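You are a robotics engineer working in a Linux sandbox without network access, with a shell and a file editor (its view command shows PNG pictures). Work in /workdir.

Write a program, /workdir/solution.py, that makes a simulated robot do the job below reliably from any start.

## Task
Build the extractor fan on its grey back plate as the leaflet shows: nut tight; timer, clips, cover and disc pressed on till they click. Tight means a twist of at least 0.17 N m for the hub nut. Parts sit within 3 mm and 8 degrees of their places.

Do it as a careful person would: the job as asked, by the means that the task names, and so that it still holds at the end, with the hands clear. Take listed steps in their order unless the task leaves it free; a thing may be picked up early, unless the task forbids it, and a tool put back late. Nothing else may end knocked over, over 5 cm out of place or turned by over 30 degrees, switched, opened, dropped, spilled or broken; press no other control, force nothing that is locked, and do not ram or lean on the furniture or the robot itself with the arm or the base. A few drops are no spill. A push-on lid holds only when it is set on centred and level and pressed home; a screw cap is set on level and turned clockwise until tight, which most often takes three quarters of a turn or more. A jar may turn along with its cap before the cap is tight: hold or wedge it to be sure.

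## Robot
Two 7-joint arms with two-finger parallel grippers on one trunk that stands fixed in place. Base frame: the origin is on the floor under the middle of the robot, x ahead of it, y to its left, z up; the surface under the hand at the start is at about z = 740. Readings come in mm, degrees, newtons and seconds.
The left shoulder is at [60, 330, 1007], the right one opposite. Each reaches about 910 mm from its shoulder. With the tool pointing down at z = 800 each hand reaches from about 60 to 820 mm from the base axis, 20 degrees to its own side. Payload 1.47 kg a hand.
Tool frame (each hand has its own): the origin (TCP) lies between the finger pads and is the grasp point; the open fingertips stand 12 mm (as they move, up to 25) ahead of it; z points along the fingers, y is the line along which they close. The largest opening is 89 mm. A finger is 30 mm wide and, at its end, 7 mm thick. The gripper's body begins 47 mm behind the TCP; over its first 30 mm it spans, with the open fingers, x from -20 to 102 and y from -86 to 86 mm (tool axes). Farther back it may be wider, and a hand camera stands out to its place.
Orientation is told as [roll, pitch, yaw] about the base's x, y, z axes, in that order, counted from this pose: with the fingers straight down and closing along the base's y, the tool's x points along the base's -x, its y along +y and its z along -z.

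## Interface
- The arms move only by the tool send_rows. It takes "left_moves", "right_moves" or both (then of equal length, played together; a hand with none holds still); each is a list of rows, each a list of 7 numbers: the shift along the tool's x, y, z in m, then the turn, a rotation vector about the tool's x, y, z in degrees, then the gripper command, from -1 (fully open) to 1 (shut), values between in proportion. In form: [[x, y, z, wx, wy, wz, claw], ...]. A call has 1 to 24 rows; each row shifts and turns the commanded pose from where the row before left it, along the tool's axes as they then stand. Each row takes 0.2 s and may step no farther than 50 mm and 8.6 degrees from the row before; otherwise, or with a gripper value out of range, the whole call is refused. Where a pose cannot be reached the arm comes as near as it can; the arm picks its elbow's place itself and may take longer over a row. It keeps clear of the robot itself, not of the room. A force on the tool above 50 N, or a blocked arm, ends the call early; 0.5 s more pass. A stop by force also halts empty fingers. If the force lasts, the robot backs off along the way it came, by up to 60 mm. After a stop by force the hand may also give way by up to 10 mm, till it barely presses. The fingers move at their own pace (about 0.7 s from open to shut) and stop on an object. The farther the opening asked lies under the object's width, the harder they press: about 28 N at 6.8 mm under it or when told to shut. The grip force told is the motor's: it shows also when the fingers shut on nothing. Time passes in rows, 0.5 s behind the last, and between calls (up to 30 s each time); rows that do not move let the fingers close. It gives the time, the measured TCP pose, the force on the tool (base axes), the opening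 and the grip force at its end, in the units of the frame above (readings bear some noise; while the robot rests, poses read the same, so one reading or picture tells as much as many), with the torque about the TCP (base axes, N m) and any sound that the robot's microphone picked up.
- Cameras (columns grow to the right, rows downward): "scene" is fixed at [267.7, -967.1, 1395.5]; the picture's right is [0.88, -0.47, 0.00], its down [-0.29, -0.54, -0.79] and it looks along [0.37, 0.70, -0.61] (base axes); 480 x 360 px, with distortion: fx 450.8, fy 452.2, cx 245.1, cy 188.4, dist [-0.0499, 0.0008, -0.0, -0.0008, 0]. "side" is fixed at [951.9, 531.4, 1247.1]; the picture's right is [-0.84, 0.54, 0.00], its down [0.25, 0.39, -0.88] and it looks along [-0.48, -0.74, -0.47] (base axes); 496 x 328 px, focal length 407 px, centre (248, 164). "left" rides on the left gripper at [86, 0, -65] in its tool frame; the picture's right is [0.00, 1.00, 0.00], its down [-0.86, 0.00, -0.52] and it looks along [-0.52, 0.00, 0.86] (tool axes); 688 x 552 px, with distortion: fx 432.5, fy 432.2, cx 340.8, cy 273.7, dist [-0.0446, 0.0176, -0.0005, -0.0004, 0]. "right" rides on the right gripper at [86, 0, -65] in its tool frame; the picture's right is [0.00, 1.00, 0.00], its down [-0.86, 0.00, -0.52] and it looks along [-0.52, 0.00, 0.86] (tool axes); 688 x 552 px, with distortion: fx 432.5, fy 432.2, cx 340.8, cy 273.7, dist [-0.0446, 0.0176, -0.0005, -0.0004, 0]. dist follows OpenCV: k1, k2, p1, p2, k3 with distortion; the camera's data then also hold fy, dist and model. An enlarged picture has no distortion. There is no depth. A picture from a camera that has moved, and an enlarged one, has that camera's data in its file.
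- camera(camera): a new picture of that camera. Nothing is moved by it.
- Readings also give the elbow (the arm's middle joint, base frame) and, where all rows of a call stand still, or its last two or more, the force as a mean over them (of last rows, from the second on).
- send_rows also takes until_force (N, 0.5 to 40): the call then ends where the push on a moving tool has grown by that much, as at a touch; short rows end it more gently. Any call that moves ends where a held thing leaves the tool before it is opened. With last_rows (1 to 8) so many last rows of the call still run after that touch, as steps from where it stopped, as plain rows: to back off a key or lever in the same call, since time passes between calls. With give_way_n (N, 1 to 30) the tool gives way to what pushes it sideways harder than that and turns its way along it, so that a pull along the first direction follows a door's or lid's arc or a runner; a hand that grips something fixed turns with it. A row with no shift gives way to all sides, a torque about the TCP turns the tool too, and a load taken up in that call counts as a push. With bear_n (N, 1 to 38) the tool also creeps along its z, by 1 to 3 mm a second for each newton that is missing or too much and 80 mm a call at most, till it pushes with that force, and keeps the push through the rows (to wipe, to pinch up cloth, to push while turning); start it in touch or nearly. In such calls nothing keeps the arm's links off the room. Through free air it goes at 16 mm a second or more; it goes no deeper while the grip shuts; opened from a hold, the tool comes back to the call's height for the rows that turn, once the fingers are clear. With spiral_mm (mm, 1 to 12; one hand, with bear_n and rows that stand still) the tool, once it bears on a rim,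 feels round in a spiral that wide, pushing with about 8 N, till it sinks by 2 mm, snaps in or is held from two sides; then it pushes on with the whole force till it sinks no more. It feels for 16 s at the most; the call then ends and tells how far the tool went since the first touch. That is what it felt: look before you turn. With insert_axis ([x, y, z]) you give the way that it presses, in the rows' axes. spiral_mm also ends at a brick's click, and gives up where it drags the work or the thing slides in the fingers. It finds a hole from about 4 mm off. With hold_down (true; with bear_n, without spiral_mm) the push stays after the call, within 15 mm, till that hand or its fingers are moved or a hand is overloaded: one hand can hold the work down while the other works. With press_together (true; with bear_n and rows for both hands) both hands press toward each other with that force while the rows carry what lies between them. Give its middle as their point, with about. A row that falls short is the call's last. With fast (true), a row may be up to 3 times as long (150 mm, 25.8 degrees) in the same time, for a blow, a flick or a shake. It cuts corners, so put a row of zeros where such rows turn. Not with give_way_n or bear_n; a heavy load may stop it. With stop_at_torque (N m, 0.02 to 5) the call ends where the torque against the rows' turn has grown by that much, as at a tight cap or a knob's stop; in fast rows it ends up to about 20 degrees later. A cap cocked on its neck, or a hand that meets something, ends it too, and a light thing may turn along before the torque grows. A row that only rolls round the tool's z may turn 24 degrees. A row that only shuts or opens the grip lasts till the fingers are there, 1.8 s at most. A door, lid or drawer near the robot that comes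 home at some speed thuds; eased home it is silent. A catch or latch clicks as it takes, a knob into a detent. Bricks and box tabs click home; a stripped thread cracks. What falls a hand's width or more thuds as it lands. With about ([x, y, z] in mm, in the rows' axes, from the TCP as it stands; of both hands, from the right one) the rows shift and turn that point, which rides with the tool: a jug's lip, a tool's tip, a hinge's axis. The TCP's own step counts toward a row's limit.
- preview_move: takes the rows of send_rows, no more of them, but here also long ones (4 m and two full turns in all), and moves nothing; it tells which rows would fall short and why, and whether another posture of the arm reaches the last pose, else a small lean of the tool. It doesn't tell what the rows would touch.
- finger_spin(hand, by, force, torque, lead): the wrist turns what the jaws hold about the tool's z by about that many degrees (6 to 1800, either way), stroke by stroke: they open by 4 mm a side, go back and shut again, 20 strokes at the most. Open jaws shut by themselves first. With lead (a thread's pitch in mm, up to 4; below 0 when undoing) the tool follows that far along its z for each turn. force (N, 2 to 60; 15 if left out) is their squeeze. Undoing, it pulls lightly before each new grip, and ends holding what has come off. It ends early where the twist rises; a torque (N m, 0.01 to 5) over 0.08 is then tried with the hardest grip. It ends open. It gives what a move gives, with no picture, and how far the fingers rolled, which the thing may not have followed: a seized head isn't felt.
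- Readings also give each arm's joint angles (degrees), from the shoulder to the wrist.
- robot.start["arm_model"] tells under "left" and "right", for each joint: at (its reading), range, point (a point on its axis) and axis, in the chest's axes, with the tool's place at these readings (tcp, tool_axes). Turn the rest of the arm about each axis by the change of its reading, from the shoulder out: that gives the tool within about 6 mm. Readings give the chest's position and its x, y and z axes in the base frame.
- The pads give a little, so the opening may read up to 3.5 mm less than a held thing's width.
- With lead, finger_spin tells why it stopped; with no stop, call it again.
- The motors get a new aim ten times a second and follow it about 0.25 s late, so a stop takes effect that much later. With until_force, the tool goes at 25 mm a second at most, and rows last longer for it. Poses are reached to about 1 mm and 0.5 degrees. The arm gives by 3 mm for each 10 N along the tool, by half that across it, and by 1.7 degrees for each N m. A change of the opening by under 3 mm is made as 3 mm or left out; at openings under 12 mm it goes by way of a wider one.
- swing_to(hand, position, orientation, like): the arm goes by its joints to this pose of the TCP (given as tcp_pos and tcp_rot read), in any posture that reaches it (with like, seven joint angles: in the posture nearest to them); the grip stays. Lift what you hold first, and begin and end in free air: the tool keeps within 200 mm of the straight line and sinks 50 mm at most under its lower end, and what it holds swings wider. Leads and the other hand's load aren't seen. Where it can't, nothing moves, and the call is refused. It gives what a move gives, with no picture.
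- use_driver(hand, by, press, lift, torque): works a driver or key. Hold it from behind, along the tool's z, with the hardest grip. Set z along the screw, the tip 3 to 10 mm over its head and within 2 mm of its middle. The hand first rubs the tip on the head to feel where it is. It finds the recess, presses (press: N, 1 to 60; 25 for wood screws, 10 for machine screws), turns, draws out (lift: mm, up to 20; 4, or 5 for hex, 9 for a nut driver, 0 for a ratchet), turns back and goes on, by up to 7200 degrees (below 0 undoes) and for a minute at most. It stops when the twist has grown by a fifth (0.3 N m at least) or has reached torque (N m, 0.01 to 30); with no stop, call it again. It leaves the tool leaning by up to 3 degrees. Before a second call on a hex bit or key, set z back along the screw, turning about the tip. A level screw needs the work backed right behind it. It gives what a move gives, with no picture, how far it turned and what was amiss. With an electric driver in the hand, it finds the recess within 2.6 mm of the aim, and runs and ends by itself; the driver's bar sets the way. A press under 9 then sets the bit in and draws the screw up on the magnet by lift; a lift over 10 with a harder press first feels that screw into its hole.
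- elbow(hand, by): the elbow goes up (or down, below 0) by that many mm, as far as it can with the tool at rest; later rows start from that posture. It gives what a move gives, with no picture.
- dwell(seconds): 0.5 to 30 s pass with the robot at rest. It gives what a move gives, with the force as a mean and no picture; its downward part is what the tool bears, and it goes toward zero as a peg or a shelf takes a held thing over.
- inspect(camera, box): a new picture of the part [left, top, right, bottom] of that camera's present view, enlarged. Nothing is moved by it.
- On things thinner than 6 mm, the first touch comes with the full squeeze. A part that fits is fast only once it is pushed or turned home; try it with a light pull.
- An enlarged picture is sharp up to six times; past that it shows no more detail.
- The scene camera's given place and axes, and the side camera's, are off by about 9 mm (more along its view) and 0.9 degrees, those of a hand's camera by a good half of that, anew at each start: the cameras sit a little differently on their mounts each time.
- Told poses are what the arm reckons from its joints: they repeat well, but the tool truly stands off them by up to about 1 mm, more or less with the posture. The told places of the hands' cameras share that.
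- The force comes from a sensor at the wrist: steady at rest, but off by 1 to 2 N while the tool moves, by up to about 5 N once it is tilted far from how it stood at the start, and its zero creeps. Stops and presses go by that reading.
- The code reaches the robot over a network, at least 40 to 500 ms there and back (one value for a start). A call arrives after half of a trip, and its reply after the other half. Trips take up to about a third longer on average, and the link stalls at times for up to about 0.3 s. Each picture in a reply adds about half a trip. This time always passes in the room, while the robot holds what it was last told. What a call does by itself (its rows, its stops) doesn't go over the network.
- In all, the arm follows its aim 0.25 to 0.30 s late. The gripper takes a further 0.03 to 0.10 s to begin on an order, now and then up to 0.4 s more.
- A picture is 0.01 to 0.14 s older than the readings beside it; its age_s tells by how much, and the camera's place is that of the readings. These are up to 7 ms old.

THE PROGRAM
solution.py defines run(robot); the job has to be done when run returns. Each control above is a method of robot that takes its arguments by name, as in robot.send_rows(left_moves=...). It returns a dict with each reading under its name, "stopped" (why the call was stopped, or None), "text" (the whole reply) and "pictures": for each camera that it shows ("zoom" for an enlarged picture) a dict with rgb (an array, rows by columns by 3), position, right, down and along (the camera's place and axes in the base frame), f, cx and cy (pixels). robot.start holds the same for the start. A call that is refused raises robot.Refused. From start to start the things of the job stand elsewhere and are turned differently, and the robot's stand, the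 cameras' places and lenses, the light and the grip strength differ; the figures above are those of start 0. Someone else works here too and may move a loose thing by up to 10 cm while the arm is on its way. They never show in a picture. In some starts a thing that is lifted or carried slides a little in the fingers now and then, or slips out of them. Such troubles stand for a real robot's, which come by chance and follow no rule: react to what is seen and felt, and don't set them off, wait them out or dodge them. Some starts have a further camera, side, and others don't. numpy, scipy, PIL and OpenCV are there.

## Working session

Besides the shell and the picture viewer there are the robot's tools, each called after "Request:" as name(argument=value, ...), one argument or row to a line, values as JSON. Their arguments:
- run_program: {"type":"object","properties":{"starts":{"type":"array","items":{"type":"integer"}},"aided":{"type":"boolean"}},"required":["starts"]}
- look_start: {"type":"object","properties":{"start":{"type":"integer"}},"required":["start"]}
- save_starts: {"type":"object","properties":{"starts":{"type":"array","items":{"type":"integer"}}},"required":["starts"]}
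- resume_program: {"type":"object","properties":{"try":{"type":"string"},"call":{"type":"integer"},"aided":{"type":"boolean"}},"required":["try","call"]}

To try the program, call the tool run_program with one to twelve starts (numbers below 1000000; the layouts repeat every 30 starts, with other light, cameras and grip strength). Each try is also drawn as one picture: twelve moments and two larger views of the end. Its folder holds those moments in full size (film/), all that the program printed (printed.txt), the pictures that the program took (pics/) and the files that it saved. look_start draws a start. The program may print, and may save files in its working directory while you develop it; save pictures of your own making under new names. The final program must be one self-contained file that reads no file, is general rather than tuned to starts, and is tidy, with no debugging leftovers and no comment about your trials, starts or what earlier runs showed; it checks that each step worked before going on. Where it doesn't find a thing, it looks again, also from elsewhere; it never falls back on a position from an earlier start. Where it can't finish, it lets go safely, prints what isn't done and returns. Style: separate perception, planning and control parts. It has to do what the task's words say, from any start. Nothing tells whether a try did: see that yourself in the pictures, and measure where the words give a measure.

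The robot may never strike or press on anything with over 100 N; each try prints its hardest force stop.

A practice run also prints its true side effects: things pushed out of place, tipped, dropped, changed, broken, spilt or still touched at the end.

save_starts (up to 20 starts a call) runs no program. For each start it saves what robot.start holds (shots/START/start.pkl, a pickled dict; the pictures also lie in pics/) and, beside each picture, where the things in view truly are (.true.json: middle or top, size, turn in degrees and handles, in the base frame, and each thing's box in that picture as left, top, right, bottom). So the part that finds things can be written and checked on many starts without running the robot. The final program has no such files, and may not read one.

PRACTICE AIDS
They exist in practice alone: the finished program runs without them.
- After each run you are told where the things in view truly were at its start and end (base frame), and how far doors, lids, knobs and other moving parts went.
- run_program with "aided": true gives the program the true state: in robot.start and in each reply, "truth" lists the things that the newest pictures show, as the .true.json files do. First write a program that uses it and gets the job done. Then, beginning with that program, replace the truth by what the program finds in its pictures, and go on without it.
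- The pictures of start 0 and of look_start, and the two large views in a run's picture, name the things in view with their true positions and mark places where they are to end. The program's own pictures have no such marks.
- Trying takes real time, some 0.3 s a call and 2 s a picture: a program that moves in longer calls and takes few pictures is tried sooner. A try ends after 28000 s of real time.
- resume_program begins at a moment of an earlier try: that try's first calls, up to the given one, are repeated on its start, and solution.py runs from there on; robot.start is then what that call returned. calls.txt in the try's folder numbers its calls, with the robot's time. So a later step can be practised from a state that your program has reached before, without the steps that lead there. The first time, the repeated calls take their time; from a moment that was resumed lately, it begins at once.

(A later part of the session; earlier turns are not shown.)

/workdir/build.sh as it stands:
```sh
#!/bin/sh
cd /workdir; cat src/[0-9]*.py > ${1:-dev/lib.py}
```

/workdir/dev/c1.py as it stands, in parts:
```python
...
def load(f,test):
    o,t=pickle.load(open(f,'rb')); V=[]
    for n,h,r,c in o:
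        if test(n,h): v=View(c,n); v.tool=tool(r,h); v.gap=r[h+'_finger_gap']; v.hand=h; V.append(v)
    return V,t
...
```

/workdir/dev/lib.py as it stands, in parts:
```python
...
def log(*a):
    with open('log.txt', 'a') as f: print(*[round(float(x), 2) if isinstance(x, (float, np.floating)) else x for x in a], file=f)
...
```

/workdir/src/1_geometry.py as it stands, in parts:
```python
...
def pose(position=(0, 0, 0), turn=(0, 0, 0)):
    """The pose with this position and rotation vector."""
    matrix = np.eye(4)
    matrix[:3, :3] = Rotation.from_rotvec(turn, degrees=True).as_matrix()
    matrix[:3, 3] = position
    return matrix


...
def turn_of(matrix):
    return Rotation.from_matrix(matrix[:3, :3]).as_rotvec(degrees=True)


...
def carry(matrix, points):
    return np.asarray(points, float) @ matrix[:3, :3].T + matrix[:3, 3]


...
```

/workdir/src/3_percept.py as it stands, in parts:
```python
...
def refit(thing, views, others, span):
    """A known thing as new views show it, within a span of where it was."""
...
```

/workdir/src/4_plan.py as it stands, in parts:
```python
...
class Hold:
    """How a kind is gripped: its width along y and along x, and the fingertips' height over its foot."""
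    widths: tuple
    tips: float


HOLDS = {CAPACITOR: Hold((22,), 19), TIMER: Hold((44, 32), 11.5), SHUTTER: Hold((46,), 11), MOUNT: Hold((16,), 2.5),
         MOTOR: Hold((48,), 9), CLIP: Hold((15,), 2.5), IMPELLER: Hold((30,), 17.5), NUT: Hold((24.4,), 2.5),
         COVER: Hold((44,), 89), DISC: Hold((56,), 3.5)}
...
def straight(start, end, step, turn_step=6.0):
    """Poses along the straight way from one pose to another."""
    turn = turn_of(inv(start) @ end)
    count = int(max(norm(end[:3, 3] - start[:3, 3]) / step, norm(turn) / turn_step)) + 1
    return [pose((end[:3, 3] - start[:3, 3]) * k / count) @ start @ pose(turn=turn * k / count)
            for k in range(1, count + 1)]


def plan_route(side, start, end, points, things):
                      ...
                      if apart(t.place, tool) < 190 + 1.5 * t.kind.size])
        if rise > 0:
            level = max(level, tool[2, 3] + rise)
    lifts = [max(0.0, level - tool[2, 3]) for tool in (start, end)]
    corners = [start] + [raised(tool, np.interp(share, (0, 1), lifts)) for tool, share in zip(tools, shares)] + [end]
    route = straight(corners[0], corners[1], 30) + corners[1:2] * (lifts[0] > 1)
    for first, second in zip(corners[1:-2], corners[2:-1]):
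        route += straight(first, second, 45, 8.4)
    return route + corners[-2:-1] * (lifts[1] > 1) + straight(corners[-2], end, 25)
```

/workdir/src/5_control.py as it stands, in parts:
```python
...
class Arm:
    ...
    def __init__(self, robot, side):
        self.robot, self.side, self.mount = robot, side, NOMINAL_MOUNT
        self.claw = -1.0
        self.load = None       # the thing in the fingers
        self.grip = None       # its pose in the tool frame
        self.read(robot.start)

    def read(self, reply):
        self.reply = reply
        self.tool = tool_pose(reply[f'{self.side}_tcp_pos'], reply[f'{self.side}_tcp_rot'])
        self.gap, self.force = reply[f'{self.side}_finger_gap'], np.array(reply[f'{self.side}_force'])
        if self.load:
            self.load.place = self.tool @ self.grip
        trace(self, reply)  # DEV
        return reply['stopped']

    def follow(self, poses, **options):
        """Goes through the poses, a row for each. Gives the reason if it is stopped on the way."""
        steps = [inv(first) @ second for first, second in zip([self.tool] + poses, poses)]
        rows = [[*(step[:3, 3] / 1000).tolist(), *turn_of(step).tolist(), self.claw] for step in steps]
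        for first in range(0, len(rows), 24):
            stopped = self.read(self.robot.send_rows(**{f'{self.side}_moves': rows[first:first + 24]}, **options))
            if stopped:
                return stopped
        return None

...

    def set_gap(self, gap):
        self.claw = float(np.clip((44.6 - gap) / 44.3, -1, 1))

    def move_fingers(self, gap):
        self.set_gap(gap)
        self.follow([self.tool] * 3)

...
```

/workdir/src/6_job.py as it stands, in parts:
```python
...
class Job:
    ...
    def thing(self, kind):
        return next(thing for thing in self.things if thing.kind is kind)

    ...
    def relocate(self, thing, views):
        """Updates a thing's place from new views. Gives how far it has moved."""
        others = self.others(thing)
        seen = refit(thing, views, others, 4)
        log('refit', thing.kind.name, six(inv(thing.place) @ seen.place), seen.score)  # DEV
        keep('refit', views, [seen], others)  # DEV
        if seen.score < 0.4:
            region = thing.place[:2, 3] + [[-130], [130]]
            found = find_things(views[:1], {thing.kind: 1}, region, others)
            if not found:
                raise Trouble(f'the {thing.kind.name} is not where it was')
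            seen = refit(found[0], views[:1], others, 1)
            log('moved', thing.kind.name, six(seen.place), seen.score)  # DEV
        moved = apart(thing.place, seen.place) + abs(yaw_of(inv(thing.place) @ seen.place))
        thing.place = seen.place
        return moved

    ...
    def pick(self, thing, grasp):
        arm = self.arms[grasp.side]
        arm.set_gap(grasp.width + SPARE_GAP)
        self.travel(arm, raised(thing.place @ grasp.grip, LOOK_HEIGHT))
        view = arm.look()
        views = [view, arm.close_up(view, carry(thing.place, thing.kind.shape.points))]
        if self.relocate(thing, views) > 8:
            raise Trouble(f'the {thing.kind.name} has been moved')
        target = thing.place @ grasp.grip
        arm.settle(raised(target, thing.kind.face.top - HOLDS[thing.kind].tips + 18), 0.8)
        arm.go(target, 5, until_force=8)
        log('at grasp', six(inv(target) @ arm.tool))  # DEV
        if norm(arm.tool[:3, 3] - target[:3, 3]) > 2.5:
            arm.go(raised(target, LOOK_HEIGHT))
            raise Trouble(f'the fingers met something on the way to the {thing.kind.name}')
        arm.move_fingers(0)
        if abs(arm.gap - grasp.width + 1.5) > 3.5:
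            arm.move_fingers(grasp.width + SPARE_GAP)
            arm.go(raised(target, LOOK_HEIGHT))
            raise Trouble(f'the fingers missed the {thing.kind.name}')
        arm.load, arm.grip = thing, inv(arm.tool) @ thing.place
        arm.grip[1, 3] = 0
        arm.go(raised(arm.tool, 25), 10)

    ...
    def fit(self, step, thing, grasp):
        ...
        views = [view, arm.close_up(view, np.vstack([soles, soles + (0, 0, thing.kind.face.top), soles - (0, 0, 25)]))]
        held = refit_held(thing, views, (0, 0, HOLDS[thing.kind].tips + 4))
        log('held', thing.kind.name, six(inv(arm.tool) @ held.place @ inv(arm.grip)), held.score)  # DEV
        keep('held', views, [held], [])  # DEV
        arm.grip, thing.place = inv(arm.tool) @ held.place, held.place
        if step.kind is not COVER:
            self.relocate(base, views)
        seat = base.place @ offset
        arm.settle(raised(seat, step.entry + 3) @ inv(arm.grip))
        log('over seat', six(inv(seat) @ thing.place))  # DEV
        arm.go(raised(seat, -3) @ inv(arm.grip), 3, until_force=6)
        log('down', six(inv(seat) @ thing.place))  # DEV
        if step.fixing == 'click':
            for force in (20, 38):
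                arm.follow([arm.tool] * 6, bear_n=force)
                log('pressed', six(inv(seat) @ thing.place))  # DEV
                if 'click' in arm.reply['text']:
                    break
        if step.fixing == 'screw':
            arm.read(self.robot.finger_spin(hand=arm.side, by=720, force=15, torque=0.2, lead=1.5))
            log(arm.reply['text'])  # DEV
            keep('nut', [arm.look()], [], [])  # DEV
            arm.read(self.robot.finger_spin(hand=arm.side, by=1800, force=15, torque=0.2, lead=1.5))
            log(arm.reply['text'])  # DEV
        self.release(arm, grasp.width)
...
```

```bash
cd /workdir; ./build.sh solution.py; wc solution.py
```

```text
 1225  7046 58236 solution.py
```

Request:
run_program(
  starts=[1],
)

```text
start 1: the program crashed; ended at 97 s after 45 calls; force stops 0; side effects: ef capacitor is still touched; picture: runs/013_start1/film.png
truly, at the start (base frame, mm): fan back plate middle [358.0, -197.0, 755.0], turned 6.0 degrees; motor mount middle [477.0, -59.0, 745.0], turned -155.0 degrees; motor mount middle [239.0, 64.0, 745.0], turned -125.0 degrees; motor mount middle [375.0, -37.0, 745.0], turned -38.0 degrees; fan motor middle [578.0, -166.0, 773.0], turned 80.0 degrees; impeller middle [542.0, 118.0, 753.0], turned -2.0 degrees; draught shutter middle [379.0, 158.0, 750.0], turned 38.0 degrees; capacitor middle [414.0, 82.0, 760.0], turned 177.0 degrees; push clip middle [328.0, -32.0, 747.0], turned -21.0 degrees; push clip middle [455.0, 185.0, 747.0], turned -117.0 degrees; push clip middle [426.0, 5.0, 747.0], turned -177.0 degrees; hub nut middle [271.0, 147.0, 746.0], turned -67.0 degrees; timer module middle [289.0, 232.0, 752.0], turned -19.0 degrees; grille cover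 middle [568.0, -525.0, 791.0], turned 173.0 degrees; trim disc middle [629.0, -296.0, 749.0], turned 0.0 degrees; leaflet middle [793.0, -39.0, 873.0], turned -96.0 degrees
truly, at the end (base frame, mm): fan back plate middle [358.0, -197.0, 755.0], turned 6.0 degrees; motor mount middle [477.0, -59.0, 745.0], turned -155.0 degrees; motor mount middle [239.0, 64.0, 745.0], turned -125.0 degrees; motor mount middle [375.0, -37.0, 745.0], turned -38.0 degrees; fan motor middle [578.0, -166.0, 773.0], turned 80.0 degrees; impeller middle [542.0, 118.0, 753.0], turned -2.0 degrees; draught shutter middle [379.0, 158.0, 750.0], turned 38.0 degrees; capacitor middle [414.0, 82.0, 785.0], turned 177.0 degrees; push clip middle [328.0, -32.0, 747.0], turned -21.0 degrees; push clip middle [455.0, 185.0, 747.0], turned -117.0 degrees; push clip middle [426.0, 5.0, 747.0], turned -177.0 degrees; hub nut middle [271.0, 147.0, 746.0], turned -67.0 degrees; timer module middle [289.0, 232.0, 752.0], turned -19.0 degrees; grille cover middle [568.0, -525.0, 791.0], turned 173.0 degrees; trim disc middle [629.0, -296.0, 749.0], turned 0.0 degrees; leaflet middle [793.0, -39.0, 873.0], turned -96.0 degrees
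Traceback (most recent call last):
  File "solution.py", line 1195, in run
    job.do(step)
    ~~~~~~^^^^^^
  File "solution.py", line 1185, in do
    self.fit(step, thing, grasp)
    ~~~~~~~~^^^^^^^^^^^^^^^^^^^^
  File "solution.py", line 1137, in fit
    self.travel(arm, raised(base.place @ offset, step.entry + 17) @ inv(arm.grip))
    ~~~~~~~~~~~^^^^^^^^^^^^^^^^^^^^^^^^^^^^^^^^^^^^^^^^^^^^^^^^^^^^^^^^^^^^^^^^^^^
  File "solution.py", line 1046, in travel
    self.go_over(arm, target)
    ~~~~~~~~~~~~^^^^^^^^^^^^^
  File "solution.py", line 1052, in go_over
    stopped = arm.follow(plan_route(arm.side, arm.tool, target, points, self.others(arm.load)))
                         ~~~~~~~~~~^^^^^^^^^^^^^^^^^^^^^^^^^^^^^^^^^^^^^^^^^^^^^^^^^^^^^^^^^^^
  File "solution.py", line 923, in plan_route
    route = straight(corners[0], corners[1], 30) + corners[1:2] * (lifts[0] > 1)
                                                   ~~~~~~~~~~~~~^~~~~~~~~~~~~~~~
TypeError: can't multiply sequence by non-int of type 'numpy.bool'
```

```bash
cd /workdir; sed -i 's/corners\[1:2\] \* (lifts\[0\] > 1)/corners[1:2] * int(lifts[0] > 1)/; s/corners\[-2:-1\] \* (lifts\[1\] > 1)/corners[-2:-1] * int(lifts[1] > 1)/' src/4_plan.py; ./build.sh solution.py; grep -v found runs/013_start1/log.txt | tail -22 | cut -c1-220
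```

```text
   . 32.6 r [ 580.1 -230.9 1084.8] [   0.1   31.  -179.7] F [-0.5  0.5 -0.1] T -0.03 g 88.8 0.0 j [ -9. -13.  21.]
   . 33.7 r [ 580.1 -230.9 1084.8] [   0.1   31.  -179.7] F [-0.3  0.3 -0.3] T -0.02 g 88.8 0.1 j [ -9. -13.  21.]
calibrate right 0.99 [-3.09  0.13 -2.48  0.18 -0.07 -0.4 ]
   . 35.8 r [ 580.1 -230.9 1084.8] [   0.1   31.  -179.7] F [-0.3  0.4 -0.2] T -0.03 g 88.8 0.1 j [ -9. -13.  21.]
   . 39.0 r [ 290.2 -229.5 1085.4] [  0.1  31.2 179.8] F [-0.2  0.2 -0.2] T -0.01 g 88.8 0.1 j [  6. -10.  33.]
   . 40.1 r [ 290.1 -229.5 1085.8] [  0.1  31.1 179.8] F [-0.4  0.5 -0.2] T -0.03 g 88.8 0.1 j [  6. -10.  33.]
   . 45.3 r [ 291.4 -540.5 1083. ] [  -0.4   30.8 -179.8] F [-0.3  0.1 -0.1] T -0.03 g 88.8 0.0 j [-40. -40.  -5.]
   . 46.4 r [ 291.4 -540.5 1083.2] [  -0.5   30.8 -179.8] F [-0.7  0.4 -0.2] T -0.03 g 88.8 0.3 j [-41. -40.  -5.]
   . 49.7 r [ 580.2 -540.6 1085.6] [   0.3   30.8 -180. ] F [-0.1  0.4 -0.2] T -0.03 g 88.8 0.1 j [-74. -43.   5.]
   . 50.8 r [ 580.  -540.6 1085.5] [   0.2   30.9 -180. ] F [-0.5  0.4 -0.2] T -0.02 g 88.8 0.1 j [-74. -43.   5.]
   . 54.0 r [ 300.2 -439.5 1059.3] [  0.1   0.3 179.9] F [-0.3 -0.1 -0.3] T 0.0 g 88.8 0.0 j [-35. -30.  13.]
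===== capacitor
grasp capacitor 0.53 [   0.     -0.     44.18 -155.88  -90.     -0.  ] -30
   . 89.5 r [414.1  84.  839.5] [  -0.2    0.  -120.1] F [-0.3 -0.3 -0.3] T -0.01 g 34.1 0.1 j [-37.  22. -25.]
   . 90.5 r [414.   83.8 839.8] [  -0.2    0.  -120.1] F [-0.1 -0.1  0.1] T -0.01 g 34.1 0.0 j [-37.  22. -25.]
refit capacitor [-0.21 -1.1  -0.22  0.    0.    0.  ] 0.72
keep 1 refit
   . 92.2 r [413.9  81.9 823.7] [  -0.2    0.  -120.1] F [-0.3 -0.3 -0.2] T 0.0 g 34.1 0.1 j [-36.  23. -26.]
   . 94.5 r [414.   82.1 784.1] [  -0.2    0.  -120.1] F [0.  0.  0.1] T 0.0 g 34.1 0.0 j [-33.  26. -28.]
at grasp [-0.05 -0.04  0.25  0.2   0.    0.1 ]
   . 95.9 r [413.9  82.3 784.6] [   0.3    0.  -120.1] F [-0.2 -0.2  0. ] T 0.0 g 22.0 27.9 j [-33.  25. -27.]
   . 97.1 r [413.4  81.7 809.1] [   0.3   -0.1 -120.1] F [-0.2  0.  -0.3] T 0.0 g 22.0 28.5 j [-36.  24. -26.]
```

Request:
run_program(
  starts=[1],
)

```text
start 1: the program ran to its end; ended at 230 s after 150 calls; force stops 0; side effects: none; picture: runs/014_start1/film.png
truly, at the start (base frame, mm): fan back plate middle [358.0, -197.0, 755.0], turned 6.0 degrees; motor mount middle [477.0, -59.0, 745.0], turned -155.0 degrees; motor mount middle [239.0, 64.0, 745.0], turned -125.0 degrees; motor mount middle [375.0, -37.0, 745.0], turned -38.0 degrees; fan motor middle [578.0, -166.0, 773.0], turned 80.0 degrees; impeller middle [542.0, 118.0, 753.0], turned -2.0 degrees; draught shutter middle [379.0, 158.0, 750.0], turned 38.0 degrees; capacitor middle [414.0, 82.0, 760.0], turned 177.0 degrees; push clip middle [328.0, -32.0, 747.0], turned -21.0 degrees; push clip middle [455.0, 185.0, 747.0], turned -117.0 degrees; push clip middle [426.0, 5.0, 747.0], turned -177.0 degrees; hub nut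 middle [271.0, 147.0, 746.0], turned -67.0 degrees; timer module middle [289.0, 232.0, 752.0], turned -19.0 degrees; grille cover middle [568.0, -525.0, 791.0], turned 173.0 degrees; trim disc middle [629.0, -296.0, 749.0], turned 0.0 degrees; leaflet middle [793.0, -39.0, 873.0], turned -96.0 degrees
truly, at the end (base frame, mm): fan back plate middle [362.0, -194.0, 755.0], turned 6.0 degrees; motor mount middle [477.0, -59.0, 745.0], turned -155.0 degrees; motor mount middle [239.0, 64.0, 745.0], turned -125.0 degrees; motor mount middle [375.0, -37.0, 745.0], turned -37.0 degrees; fan motor middle [578.0, -166.0, 773.0], turned 80.0 degrees; impeller middle [542.0, 118.0, 753.0], turned -2.0 degrees; draught shutter middle [301.0, -201.0, 754.0], turned 6.0 degrees; capacitor middle [424.0, -138.0, 764.0], turned 128.0 degrees; push clip middle [328.0, -32.0, 747.0], turned -21.0 degrees; push clip middle [455.0, 185.0, 747.0], turned -117.0 degrees; push clip middle [426.0, 5.0, 747.0], turned -177.0 degrees; hub nut middle [271.0, 147.0, 746.0], turned -67.0 degrees; timer module middle [437.0, -231.0, 756.0], turned 6.0 degrees; grille cover middle [568.0, -525.0, 791.0], turned 173.0 degrees; trim disc middle [629.0, -296.0, 749.0], turned 0.0 degrees; leaflet middle [793.0, -39.0, 873.0], turned -96.0 degrees
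```

```bash
cd /workdir; sed -n '/=====/,$p' runs/014_start1/log.txt | cut -c1-250 | head -120
```

```text
===== capacitor
grasp capacitor 0.53 [   0.     -0.     44.18 -155.88  -90.     -0.  ] -30
   . 90.5 r [412.5  84.2 838.9] [   0.1    0.1 -120. ] F [-0.1 -0.3 -0.2] T -0.01 g 34.1 0.1 j [-38.  21. -25.]
   . 91.6 r [412.5  83.7 838.9] [   0.1    0.1 -120.1] F [-0.4  0.  -0.1] T -0.01 g 34.1 0.0 j [-38.  21. -25.]
refit capacitor [ 3.78 -3.77  0.02  0.    0.    0.  ] 0.0
keep 1 refit
moved capacitor [363.53 109.78 739.85   0.     0.     0.  ] 0.66
TROUBLE the capacitor has been moved
===== capacitor
grasp capacitor 0.55 [  -0.     -0.     44.18 -142.8  -109.58   -0.  ] -45
   . 94.4 r [363.7 109.8 839.8] [   0.    -0.3 -105. ] F [-0.1 -0.2  0. ] T 0.0 g 34.1 0.1 j [-34.  18. -32.]
   . 95.5 r [364.  109.8 839.9] [   0.    -0.3 -105. ] F [-0.3  0.   0.1] T 0.0 g 34.1 0.1 j [-34.  18. -32.]
refit capacitor [ 0.48 -0.1   0.13  0.    0.    0.  ] 0.69
keep 2 refit
   . 97.1 r [364.1 109.3 822.8] [  -0.4    0.3 -105. ] F [-0.4  0.1  0. ] T 0.0 g 34.1 0.2 j [-32.  20. -33.]
   . 98.2 r [363.5 109.6 823.3] [   0.1    0.1 -105. ] F [-0.4 -0.2  0. ] T 0.0 g 34.1 0.0 j [-32.  19. -33.]
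   . 100.4 r [364.8 109.3 783.6] [   0.1    0.1 -105. ] F [-0.2  0.   0.1] T 0.0 g 34.1 0.1 j [-31.  23. -36.]
at grasp [-0.16  0.86  0.55 -0.1   0.1   0.  ]
   . 102.1 r [364.9 109.6 784. ] [   0.    -0.3 -105. ] F [0.1 0.3 0.7] T 0.0 g 22.0 28.0 j [-31.  23. -35.]
   . 103.3 r [364.8 109.7 809. ] [  -0.1   -0.3 -105. ] F [-0.3 -0.1 -0.2] T 0.0 g 22.0 27.7 j [-32.  21. -34.]
   . 106.2 r [ 421.9 -138.1  818.3] [   0.    -0.2 -143.5] F [-0.2  0.2 -0.3] T 0.0 g 22.0 28.3 j [-53.   8. -14.]
   . 107.3 r [ 421.9 -137.8  818.3] [   0.    -0.2 -143.4] F [-0.4  0.2 -0.2] T 0.0 g 22.0 28.2 j [-53.   8. -14.]
held capacitor [-1.13  0.02  0.53 -0.03 -0.8   0.  ] 0.82
keep 3 held
refit back plate [-1.01 -1.33 -0.1   0.    0.   -0.14] 0.52
keep 4 refit
   . 109.0 r [ 421.5 -140.1  805.6] [   0.3    0.6 -144.2] F [-0.5  0.  -0.2] T 0.0 g 22.0 28.0 j [-55.  12. -17.]
   . 110.0 r [ 421.5 -138.6  805.5] [  -0.2    0.4 -144.2] F [-0.3  0.1 -0.1] T -0.01 g 22.0 27.8 j [-54.  13. -18.]
   . 111.0 r [ 420.9 -139.8  805.4] [  -0.2    0.4 -143.6] F [-0.5 -0.1 -0.1] T 0.0 g 22.0 27.7 j [-54.  13. -18.]
   . 112.1 r [ 422.4 -139.3  804.3] [   0.3    0.6 -144.1] F [-0.1  0.2 -0.2] T 0.0 g 22.0 27.8 j [-54.  13. -17.]
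   . 113.1 r [ 420.8 -139.5  805.5] [  -0.2    0.5 -144.1] F [-0.3  0.2 -0.1] T -0.01 g 22.0 27.7 j [-54.  13. -18.]
over seat [-0.56 -0.45 17.29  0.04  0.17 -0.1 ]
   . 115.4 r [ 421.9 -139.   788.1] [  -0.2    0.4 -144.1] F [-0.1 -0.1  0.6] T 0.0 g 22.0 27.5 j [-50.  19. -22.] stopped in row 7 (right hand): the force on the tool changed by as much as was asked; the commanded pose now lies on the row's line, as
down [-0.04  0.56 -0.11 -0.06  0.19 -0.1 ]
   . 116.8 r [ 421.9 -139.   788.1] [  -0.2    0.4 -144.1] F [-0.3  0.1 -0.1] T 0.0 g 29.6 0.0 j [-50.  19. -22.]
   . 118.3 r [ 421.9 -139.3  842.8] [  -0.2    0.5 -144.1] F [-0.2  0.2  0.1] T -0.01 g 29.6 0.1 j [-56.  -0.  -8.]
   . 119.4 r [ 422.  -139.3  842.9] [  -0.2    0.4 -144.1] F [-0.3  0.2  0. ] T -0.01 g 29.6 0.1 j [-56.  -0.  -8.]
keep 5 done
===== timer
grasp timer 2.81 [  -0.     -0.     36.31 -127.28  127.28    0.  ] -180
   . 123.5 r [288.5 231.9 831.5] [   0.     0.1 -108.8] F [-0.2  0.1  0.2] T -0.01 g 43.6 0.1 j [-30.  22. -17.]
   . 124.6 r [288.7 231.6 831.7] [   0.     0.2 -108.8] F [-0.4  0.2  0.3] T -0.01 g 43.6 0.1 j [-30.  22. -17.]
refit timer [-0.44  1.06 -0.36  0.    0.   -0.3 ] 0.91
keep 6 refit
   . 126.3 r [289.  230.9 806.5] [   0.     0.1 -108.9] F [-0.4  0.2  0.2] T 0.0 g 43.6 0.1 j [-29.  23. -17.]
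   . 128.4 r [288.4 231.  776.4] [   0.     0.1 -108.9] F [-0.4 -0.1 -0.1] T 0.0 g 43.6 0.0 j [-27.  24. -18.]
at grasp [-0.15 -0.38 -0.16  0.    0.1  -0.08]
   . 129.8 r [288.5 231.  776.4] [   0.4    0.  -108.8] F [-0.4  0.3  0.1] T -0.01 g 32.0 28.0 j [-27.  24. -18.]
   . 131.1 r [288.7 231.2 801.4] [   0.4   -0.3 -108.8] F [-0.1  0.2 -0.3] T 0.0 g 32.0 27.8 j [-28.  22. -17.]
   . 136.7 r [ 431.5 -235.2  818.6] [  0.2   0.4 -84.3] F [-0.3  0.1 -0.2] T 0.0 g 32.0 27.9 j [-58.  -3. -80.]
   . 137.5 r [ 430.8 -234.8  802.8] [  0.3   0.4 -84.2] F [-0.2  0.2 -0.4] T -0.01 g 32.0 27.8 j [-57.   4. -85.]
   . 138.6 r [ 430.8 -234.7  803. ] [  0.3   0.4 -84.2] F [-0.1  0.2 -0.5] T -0.01 g 32.0 27.7 j [-57.   4. -85.]
held timer [-0.05  0.06 -0.37  0.24 -0.11 -0.12] 0.8
keep 7 held
refit back plate [ 1.2   0.61  0.45  0.    0.   -0.04] 0.64
keep 8 refit
   . 140.2 r [ 433.6 -233.7  790.8] [  0.6   0.  -83.7] F [-0.5  0.  -0.1] T -0.01 g 32.0 28.2 j [-55.  10. -89.]
   . 141.2 r [ 432.7 -234.6  791.7] [  0.6   0.1 -83.7] F [-0.3  0.1 -0.1] T -0.01 g 32.0 27.7 j [-55.  10. -89.]
   . 142.3 r [ 433.5 -233.5  790.7] [  0.6   0.  -84.2] F [-0.4  0.2 -0.2] T -0.01 g 32.0 28.1 j [-55.  10. -89.]
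   . 143.3 r [ 433.4 -233.8  791.7] [  0.6   0.1 -84.2] F [-0.4 -0.2 -0.3] T -0.01 g 32.0 28.2 j [-55.  10. -89.]
over seat [-0.23 -0.02 11.51  0.01 -0.04 -0.23]
   . 144.7 r [ 433.3 -234.   785.7] [  0.7   0.1 -84. ] F [-0.3 -0.3 -1.1] T -0.01 g 32.0 28.0 j [-54.  13. -91.] stopped in row 4 (right hand): the force on the tool changed by as much as was asked; the commanded pose now lies on the row's line, as 
down [-0.17  0.17  5.51  0.01  0.06 -0.03]
   . 146.6 r [ 435.3 -232.9  780.2] [  0.8   0.  -84. ] F [-6.5 -0.7 20.6] T 0.0 g 32.0 27.6 j [-52.  16. -93.] heard: snap
pressed [-2.34 -0.65  0.01  0.11  0.16 -0.03]
   . 148.4 r [ 436.7 -232.5  777. ] [  0.7   0.4 -84. ] F [-9.7 -2.7 35.7] T 0.02 g 32.0 28.1 j [-50.  18. -95.]
pressed [-3.71 -1.16 -3.19 -0.29  0.06 -0.03]
   . 150.5 r [ 437.6 -232.7  777.1] [  0.7   0.3 -84. ] F [-0.3  0.2  0. ] T -0.01 g 40.0 0.1 j [-50.  18. -95.]
   . 151.9 r [ 433.6 -234.   819.3] [  0.7   0.4 -84. ] F [-0.5 -0.1 -0.2] T -0.01 g 40.0 0.1 j [-56.  -3. -80.]
   . 153.0 r [ 433.7 -234.   819.1] [  0.7   0.3 -84. ] F [-0.2  0.  -0.1] T -0.01 g 40.0 0.0 j [-56.  -3. -80.]
keep 9 done
===== shutter
grasp shutter 0.56 [   0.     -0.     34.46 -180.     -0.     -0.  ] 0
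   . 159.2 r [377.5 159.5 828.8] [   0.4   -0.1 -142.6] F [-0.1 -0.1 -0.1] T -0.01 g 58.0 0.0 j [-38.  27.   3.]
   . 160.3 r [377.5 159.3 828.8] [   0.3   -0.1 -142.6] F [-0.1  0.2 -0.1] T -0.01 g 58.0 0.1 j [-38.  27.   3.]
refit shutter [-0.37 -0.68 -0.54  0.    0.    0.53] 0.81
keep 10 refit
   . 162.0 r [379.4 157.5 801.7] [  -0.1   -0.2 -142.5] F [-0.2  0.  -0.1] T -0.01 g 58.0 0.1 j [-36.  29.   1.]
   . 163.0 r [379.  157.5 801.8] [  -0.3    0.3 -142. ] F [-0.4  0.1  0. ] T -0.01 g 58.0 0.1 j [-36.  29.   1.]
   . 164.1 r [379.2 157.5 801.7] [   0.4    0.  -142.5] F [-0.3  0.   0. ] T 0.0 g 58.0 0.0 j [-36.  28.   2.]
   . 165.1 r [379.7 158.3 800.7] [  -0.1   -0.2 -142. ] F [-0.2  0.   0.1] T 0.0 g 58.0 0.0 j [-36.  29.   1.]
   . 166.1 r [379.1 157.5 801.8] [  -0.3    0.3 -142.5] F [-0.1  0.2  0.2] T -0.01 g 58.0 0.0 j [-36.  29.   1.]
   . 168.0 r [378.9 157.3 774.6] [   0.4    0.  -142. ] F [-0.3  0.1  0.1] T 0.0 g 58.0 0.1 j [-34.  30.   0.]
at grasp [-0.51  0.07 -0.12 -0.4   0.   -0.28]
   . 169.4 r [378.9 157.3 774.5] [   0.3    0.  -142. ] F [-0.1  0.   0.3] T 0.0 g 46.0 27.5 j [-34.  30.   0.]
   . 170.7 r [378.4 157.  799.6] [   0.3    0.  -142. ] F [-0.5  0.   0. ] T -0.01 g 46.0 28.0 j [-36.  28.   2.]
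   . 174.6 r [ 296.1 -201.6  802.9] [   0.4   -0.3 -173.8] F [-0.3 -0.1  0. ] T -0.01 g 46.0 27.7 j [-52. -38.  49.]
   . 175.7 r [ 296.1 -201.5  802.8] [   0.3   -0.3 -173.8] F [-0.2  0.1  0.1] T -0.01 g 46.0 27.8 j [-52. -38.  49.]
held shutter [-0.19 -0.05 -0.1   0.09  0.01  0.74] 0.67
keep 11 held
refit back plate [2.8  1.86 0.05 0.   0.   0.2 ] 0.72
keep 12 refit
   . 177.2 r [ 299.9 -201.4  788.6] [   0.4    0.3 -173.2] F [-0.6  0.2  0.2] T 0.0 g 46.0 27.8 j [-55. -38.  48.]
   . 178.3 r [ 299.1 -199.9  788.6] [   0.1   -0.1 -172.7] F [-0.4 -0.2 -0.2] T 0.0 g 46.0 27.9 j [-55. -37.  47.]
   . 179.3 r [ 300.2 -200.6  788.4] [   0.9   -0.1 -172.7] F [-0.3  0.1 -0.2] T -0.01 g 46.0 27.2 j [-55. -37.  48.]
   . 180.3 r [ 300.  -200.7  788.4] [   0.1   -0.1 -172.7] F [-0.2  0.   0. ] T -0.01 g 46.0 28.0 j [-55. -37.  47.]
   . 181.4 r [ 299.4 -201.4  788.5] [   0.5    0.3 -172.7] F [-0.3  0.1 -0.2] T 0.0 g 46.0 28.2 j [-55. -38.  48.]
over seat [-0.25 -0.72  9.98 -0.11 -0.32  0.11]
   . 183.2 r [ 300.3 -201.   778.5] [   0.1   -0.1 -173.2] F [-0.3  0.   0.2] T -0.01 g 46.0 27.5 j [-57. -36.  47.] stopped in row 5 (right hand): the force on the tool changed by as much as was asked; the commanded pose now lies on the row's line, 
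down [ 0.45 -0.18 -0.02  0.28  0.09 -0.39]
   . 184.6 r [ 299.6 -200.1  778.7] [   0.1   -0.1 -173.2] F [-0.4  0.   0. ] T -0.01 g 54.0 0.1 j [-57. -36.  47.]
   . 186.0 r [ 299.7 -200.7  833.7] [   0.1   -0.1 -173.2] F [-0.3  0.2  0. ] T -0.01 g 54.0 0.0 j [-47. -35.  48.]
   . 187.1 r [ 299.7 -200.7  833.4] [   0.2   -0.1 -173.2] F [-0.4  0.  -0.1] T -0.01 g 54.0 0.1 j [-47. -35.  48.]
keep 13 done
===== mount
grasp mount 2.08 [  -0.     -0.     27.73 -173.87  -46.59   -0.  ] 285
   . 190.4 r [375.1 -35.8 822.7] [   0.4   -0.2 -150. ] F [-0.2  0.3 -0.2] T -0.01 g 27.9 0.0 j [-59.  17.   1.]
   . 191.5 r [374.5 -35.7 822.6] [   0.3   -0.2 -150. ] F [-0.4  0.1 -0.2] T -0.01 g 27.9 0.1 j [-59.  17.   1.]
refit mount [-0.32 -1.29 -0.21  0.    0.    0.  ] 0.9
keep 14 refit
   . 193.1 r [375.1 -38.3 794.7] [  -0.4    0.1 -150.1] F [-0.1  0.   0.4] T -0.01 g 27.9 0.1 j [-54.  24.  -5.]
   . 194.2 r [374.7 -36.6 794.8] [   0.3   -0.1 -149.6] F [-0.2  0.2  0. ] T -0.01 g 27.9 0.1 j [-54.  24.  -5.]
   . 195.2 r [374.5 -37.9 794.8] [   0.1    0.3 -150.1] F [-0.2  0.1 -0.1] T 0.0 g 27.9 0.1 j [-54.  24.  -4.]
   . 196.2 r [375.  -37.4 794.7] [  -0.1   -0.4 -150.2] F [-0.3  0.2  0. ] T 0.0 g 27.9 0.1 j [-53.  24.  -5.]
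   . 197.3 r [374.5 -38.2 794.7] [  -0.3    0.1 -149.7] F [-0.4  0.   0. ] T -0.01 g 27.9 0.1 j [-53.  24.  -5.]
   . 199.1 r [375.  -37.9 767.8] [   0.2    0.2 -150.1] F [-0.1 -0.1  0.4] T -0.01 g 27.9 0.1 j [-49.  31. -10.]
at grasp [ 0.17  0.34  0.34 -0.2   0.2   0.1 ]
   . 200.8 r [374.9 -37.9 767.8] [   0.2    0.2 -150.1] F [-0.1  0.2  0.1] T 0.0 g 10.8 28.3 j [-49.  31. -10.]
   . 202.2 r [374.9 -37.9 767.8] [   0.2    0.2 -150.1] F [-0.4  0.1  0.2] T 0.0 g 28.3 0.1 j [-49.  31. -10.]
   . 203.4 r [374.7 -37.  822.7] [  -0.2   -0.2 -150.1] F [-0.1  0.2  0.1] T -0.01 g 28.3 0.1 j [-59.  17.   0.]
```

```bash
cd /workdir; grep -m1 -o 'stopped in row.*' runs/014_start1/log.txt; cd src; python3 - <<'E'
s=open('4_plan.py').read()
s=s.replace('''    tips: float

''','''    tips: float
    opening: float = 0.0    # that is asked of the fingers; a rubber part is only nipped

''',1).replace("MOUNT: Hold((16,), 2.5)","MOUNT: Hold((16,), 2.5, 13.5)")
open('4_plan.py','w').write(s)
s=open('5_control.py').read()
s=s.replace('''        self.read(robot.start)

''','''        self.aim = np.eye(4)   # the commanded pose, as far as it can be told
        self.read(robot.start)

''').replace('''        if self.load:
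            self.load.place''','''        lag = inv(self.aim) @ self.tool
        share = 0.3 if norm(lag[:3, 3]) < 1.5 and norm(turn_of(lag)) < 1 and not reply['stopped'] else 1.0
        self.aim = self.aim @ pose(share * lag[:3, 3], share * turn_of(lag))
        if self.load:
            self.load.place''')
i=s.index('        steps = [inv(first)'); j=s.index('    def set_gap')
s=s[:i]+'''        for first in range(0, len(poses), 24):
            some = poses[first:first + 24]
            steps = [inv(a) @ b for a, b in zip([poses[first - 1] if first else self.aim] + some, some)]
            rows = [[*(step[:3, 3] / 1000).tolist(), *turn_of(step).tolist(), self.claw] for step in steps]
            self.aim = some[-1]
            stopped = self.read(self.robot.send_rows(**{f'{self.side}_moves': rows}, **options))
            if stopped:
                return stopped
        return None

    def go(self, target, step=20, **options):
        return self.follow(straight(self.aim, target, step), **options)

    def stay(self, rows, **options):
        return self.follow([self.aim] * rows, **options)

    def settle(self, target, tolerance, point=(0, 0, 20)):
        """Goes to a pose nearby, till a point that rides with the tool is where it should be."""
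        for _ in range(5):
            self.follow(straight(self.aim, target, 15) + [target])
            if norm((carry(self.tool, point) - carry(target, point))[:2]) < tolerance:
                return

'''+s[j:]
s=s.replace("self.follow([self.tool] * 3)","self.stay(3)")
open('5_control.py','w').write(s)
s=open('6_job.py').read()
s=s.replace("arm.move_fingers(0)","arm.move_fingers(HOLDS[thing.kind].opening)").replace("+ 18), 0.8)","+ 18), 1.0)").replace("step.entry + 3) @ inv(arm.grip))","step.entry + 3) @ inv(arm.grip), 0.55, arm.grip[:3, 3])")
s=s.replace("arm.follow([arm.tool] * 6, bear_n=force)","arm.stay(4, bear_n=force)").replace("if 'click' in arm.reply['text']:","if 'heard' in arm.reply['text']:")
s=s.replace("seen = refit(thing, views, others, 4)","seen = refit(thing, views, others, 7)")
open('6_job.py','w').write(s)
E
cd ..; ./build.sh solution.py; cat > show.sh <<'E'
#!/bin/sh
# show.sh RUN FROM [lines]: the log from a step on, shortened
sed -n "/===== $2/,\$p" /workdir/runs/$1/log.txt | sed 's/stopped in row \([0-9]*\) ([a-z]* hand): the force on the tool changed by as much as was asked[^"]*/TOUCH\1/; s/  */ /g; s/\[ /[/g' | grep -v '^keep' | cut -c1-${4:-260} | head -${3:-100}
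E
chmod +x show.sh
```

```text
stopped in row 7 (right hand): the force on the tool changed by as much as was asked; the commanded pose now lies on the row's line, as far along as the tool got
```

Request:
run_program(
  starts=[1],
)

```text
start 1: the program crashed; ended at 368 s after 242 calls; force stops 0; side effects: none; picture: runs/015_start1/film.png
truly, at the start (base frame, mm): fan back plate middle [358.0, -197.0, 755.0], turned 6.0 degrees; motor mount middle [477.0, -59.0, 745.0], turned -155.0 degrees; motor mount middle [239.0, 64.0, 745.0], turned -125.0 degrees; motor mount middle [375.0, -37.0, 745.0], turned -38.0 degrees; fan motor middle [578.0, -166.0, 773.0], turned 80.0 degrees; impeller middle [542.0, 118.0, 753.0], turned -2.0 degrees; draught shutter middle [379.0, 158.0, 750.0], turned 38.0 degrees; capacitor middle [414.0, 82.0, 760.0], turned 177.0 degrees; push clip middle [328.0, -32.0, 747.0], turned -21.0 degrees; push clip middle [455.0, 185.0, 747.0], turned -117.0 degrees; push clip middle [426.0, 5.0, 747.0], turned -177.0 degrees; hub nut middle [271.0, 147.0, 746.0], turned -67.0 degrees; timer module middle [289.0, 232.0, 752.0], turned -19.0 degrees; grille cover middle [568.0, -525.0, 791.0], turned 173.0 degrees; trim disc middle [629.0, -296.0, 749.0], turned 0.0 degrees; leaflet middle [793.0, -39.0, 873.0], turned -96.0 degrees
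truly, at the end (base frame, mm): fan back plate middle [366.0, -191.0, 755.0], turned 6.0 degrees; motor mount middle [343.0, -159.0, 750.0], turned -166.0 degrees; motor mount middle [239.0, 64.0, 745.0], turned -129.0 degrees; motor mount middle [406.0, -187.0, 750.0], turned -106.0 degrees; fan motor middle [359.0, -184.0, 788.0], turned 126.0 degrees; impeller middle [542.0, 118.0, 753.0], turned -2.0 degrees; draught shutter middle [305.0, -197.0, 754.0], turned 7.0 degrees; capacitor middle [428.0, -134.0, 764.0], turned 152.0 degrees; push clip middle [406.0, -187.0, 766.0], turned -60.0 degrees; push clip middle [350.0, -228.0, 766.0], turned -96.0 degrees; push clip middle [343.0, -159.0, 766.0], turned 68.0 degrees; hub nut middle [271.0, 147.0, 746.0], turned -67.0 degrees; timer module middle [440.0, -229.0, 756.0], turned 6.0 degrees; grille cover middle [568.0, -525.0, 791.0], turned 173.0 degrees; trim disc middle [629.0, -296.0, 749.0], turned 0.0 degrees
Traceback (most recent call last):
  File "solution.py", line 1205, in run
    job.do(step)
    ~~~~~~^^^^^^
  File "solution.py", line 1182, in do
    thing = min(loose, key=lambda t: apart(t.place, plate.place))
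ValueError: min() iterable argument is empty
```

```bash
cd /workdir; grep -E 'found|calib' runs/015_start1/log.txt; ./show.sh 015_start1 mount 400 | grep -vE '^ \. .*j \[[^]]*\]$' | head -90
```

```text
calibrate left 0.99 [ 5.47 -4.01 -4.78 -0.1   0.35 -0.14]
calibrate right 0.99 [-2.99  0.04 -2.48  0.13 -0.12 -0.39]
found leaflet [697.92 -28.65 739.93  -0.    -0.   -95.87] 0.84
found cover [ 568.66 -524.01  739.7     0.      0.    172.77] 0.84
found back plate [ 358.71 -195.69  740.16    0.      0.      6.05] 0.66
found timer [288.53 232.01 739.8    0.     0.   161.65] 0.89
found nut [270.42 146.99 739.8    0.     0.     0.  ] 0.79
found mount [239.57  65.12 740.34   0.     0.     0.  ] 0.75
found shutter [379.01 158.42 740.18   0.     0.    37.35] 0.74
found clip [454.42 185.45 740.11   0.     0.     0.  ] 0.73
found mount [374.89 -36.41 740.41   0.     0.     0.  ] 0.72
found mount [477.37 -58.33 740.37   0.     0.     0.  ] 0.72
found clip [328.37 -30.87 740.26   0.     0.     0.  ] 0.66
found disc [ 629.06 -294.87  739.46    0.      0.      0.  ] 0.62
found clip [426.38   6.08 740.51   0.     0.     0.  ] 0.61
found capacitor [414.02  83.16 740.14   0.     0.     0.  ] 0.59
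found motor [ 577.01 -175.19  740.      0.      0.     80.42] 0.54
===== mount
grasp mount 2.07 [-0. -0. 27.73 -173.87 -46.59 -0. ] 285
refit mount [-0.15 -1.11 -0.06 0. 0. 0. ] 0.9
at grasp [0.12 -0.07 0.58 0.1 -0. -0. ]
held mount [-0.75 0.15 0.72 0.09 0.17 -0. ] 0.76
refit back plate [0.63 0.16 -0.15 0. 0. 0.03] 0.6
over seat [0.29 -0.25 28.49 -0.06 -0.12 0.12]
 . 190.2 r [401. -190.6 770.5] [0.1 -0.1 141.3] F [-0.3 0.1 0. ] T 0.0 g 14.8 4.8 j [-62. 22. 45.] TOUCH11
down [-0.7 -0.3 -1.61 -0.06 -0.12 0.12]
===== mount
grasp mount 1.87 [-0. -0. 27.73 -166.3 -68.88 -0. ] -15
refit mount [-0.32 -1.52 0. 0. 0. 0. ] 0.91
at grasp [0.77 0.01 -0.19 0.2 -0. -0.2 ]
 . 205.1 r [477.7 -59.2 768.6] [-0.2 0.1 -134.8] F [-0.1 0.1 0.1] T -0.01 g 14.4 2.3 j [-38. 30. -33.] stopped in row 3 (right hand): the held thing left the tool; the commanded pose is now the measured one
held mount [-0.42 -0.01 0.34 -0. 0.11 -0. ] 0.81
refit back plate [-0.38 0.2 0.12 0. 0. 0.06] 0.69
over seat [-0.01 -0.24 28.58 -0.06 -0.36 0.26]
 . 215.2 r [338.6 -161.9 771.9] [-0.4 0. -143.4] F [-0.6 0.1 0. ] T -0.01 g 14.8 3.5 j [-56. -6. -1.] TOUCH11
down [0.4 0.17 -1.02 0.14 0.14 0.16]
===== mount
grasp mount 1.81 [-0. -0. 27.73 -142.8 -109.58 -0. ] 270
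refit mount [-0.36 -0.95 -0.13 0. 0. 0. ] 0.89
at grasp [0.27 0.13 0.44 -0.1 0.2 -0.2 ]
 . 229.0 r [239.4 64.5 767.7] [0.1 0.2 -104.8] F [-0.3 0.1 -0.1] T 0.0 g 14.4 1.8 j [-32. 18. -23.] stopped in row 3 (right hand): the held thing left the tool; the commanded pose is now the measured one
held mount [-0.15 0.82 0.04 -0.01 -0.01 -0. ] 0.19
refit back plate [0.76 0.4 -0.09 0. 0. -0.11] 0.65
over seat [0.17 0.16 29.1 0.15 -0.15 0.17]
down [-0.19 0.6 -2.4 0.15 -0.15 0.17]
===== motor
grasp motor 1.18 [-5. -0. 32.19 -90. 155.88 0. ] -240
refit motor [-1.32 -0.05 0.17 0. 0. -0.24] 0.76
at grasp [0.52 -0.04 0.56 -0.1 0.2 -0.02]
held motor [-0.15 -0.04 -0.02 0.12 0.14 -0. ] 0.75
refit back plate [-0.09 0.32 -0.23 0. 0. -0.61] 0.58
over seat [0.1 -0.11 17.77 0.04 -0.04 0.05]
 . 265.3 r [366.5 -193.1 786.9] [0.2 0. -174.4] F [0. 0. -2.5] T 0.02 g 47.6 27.9 j [-55. -11. 26.] TOUCH7
down [0.58 0.04 0.27 0.04 -0.04 0.05]
===== clip
grasp clip 4.13 [0. -0. 27.7 -166.3 -68.88 -0. ] -45
refit clip [0.01 -0.87 0.31 0. 0. 0. ] 0.73
at grasp [-0.52 -0.3 0.37 -0.1 0. -0.3 ]
held clip [0.52 -0.07 -0.96 -0.04 0.54 0. ] 0.72
refit back plate [1.15 -0.15 0.51 0. 0. 0.58] 0.61
over seat [0.34 -0.1 14.97 -0.07 0.3 -0.01]
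 . 288.4 r [401.4 -190.3 787.6] [-0.1 -0.8 -173.6] F [0. -0.3 1.6] T -0.01 g 14.8 27.8 j [-57. 7. 10.] TOUCH6
down [0.36 0.04 2.67 -0.07 0.3 -0.01]
 . 289.9 r [403.7 -188.6 786.3] [-0.2 -0.5 -173.6] F [-2.9 -2.6 18.9] T 0.0 g 14.8 27.7 j [-56. 9. 9.] heard: snap
pressed [1.15 2.94 1.38 0.21 0.16 -0.01]
===== clip
grasp clip 2.98 [5. -0. 27.7 -155.88 -90. -0. ] 240
refit clip [0.15 -0.83 0.28 0. 0. 0. ] 0.75
at grasp [0.02 0.07 -0.61 0.2 0.1 -0.3 ]
TROUBLE the fingers missed the clip
===== clip
grasp clip 2.98 [5. -0. 27.7 -155.88 -90. -0. ] 240
refit clip [2.47 6.94 -0.03 0. 0. 0. ] 0.0
moved clip [379.96 -44.2 740.14 0. 0. 0. ] 0.81
TROUBLE the clip has been moved
===== clip
grasp clip 3.07 [5. -0. 27.7 -155.88 -90. -0. ] 240
refit clip [0.63 0.34 0.45 0. 0. 0. ] 0.72
at grasp [0.56 -0.43 0.2 0.2 -0.1 -0.2 ]
held clip [0.46 0. -0.75 0.04 0.57 -0. ] 0.84
refit back plate [2.02 1.23 -0.18 0. 0. -0.12] 0.54
over seat [0.25 -0.19 14.39 0.08 -0. -0.09]
 . 333.9 r [337.7 -156.3 787.8] [-0.2 -0.4 126.2] F [-0.3 -0.1 0.3] T -0.01 g 14.8 28.0 j [-45. -10. 93.] TOUCH6
down [-0.09 -0.08 2.6 0.17 -0.05 0.01]
 . 335.4 r [340. -154.9 786.4] [-0.4 -0.3 126.1] F [-4.4 -3.2 19.9] T -0.02 g 14.8 27.9 j [-45. -9. 92.] heard: snap
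pressed [-2.35 1.53 1.21 0.35 0.07 -0.09]
===== clip
grasp clip 4.11 [5. 0. 27.7 -166.3 -68.88 -0. ] 15
refit clip [0.55 -0.36 0.53 0. 0. 0. ] 0.75
at grasp [-0.27 -0.19 -0.16 -0.1 -0. 0.1 ]
held clip [0.45 -0.05 -0.66 -0.02 0.47 0. ] 0.79
refit back plate [1.91 0.88 -0.28 0. 0. -1.42] 0.48
over seat [0.28 -0.17 15.72 0.11 0.15 -0.17]
 . 361.7 r [347.1 -232.8 788.2] [-0.1 -0.5 -115.7] F [-0.1 0.2 -0.3] T 0.0 g 14.8 28.1 j [-40. -17. -34.] TOUCH7
down [0.63 -0.08 2.92 0.11 0.15 -0.17]
 . 363.2 r [347.9 -232.1 786.9] [0. -0.3 -115.7] F [-5.9 -3.2 19.7] T 0.0 g 14.8 28.2 j [-40. -16. -34.] heard: snap
pressed [1.71 0.34 1.64 0.18 -0.06 -0.17]
===== impeller
```

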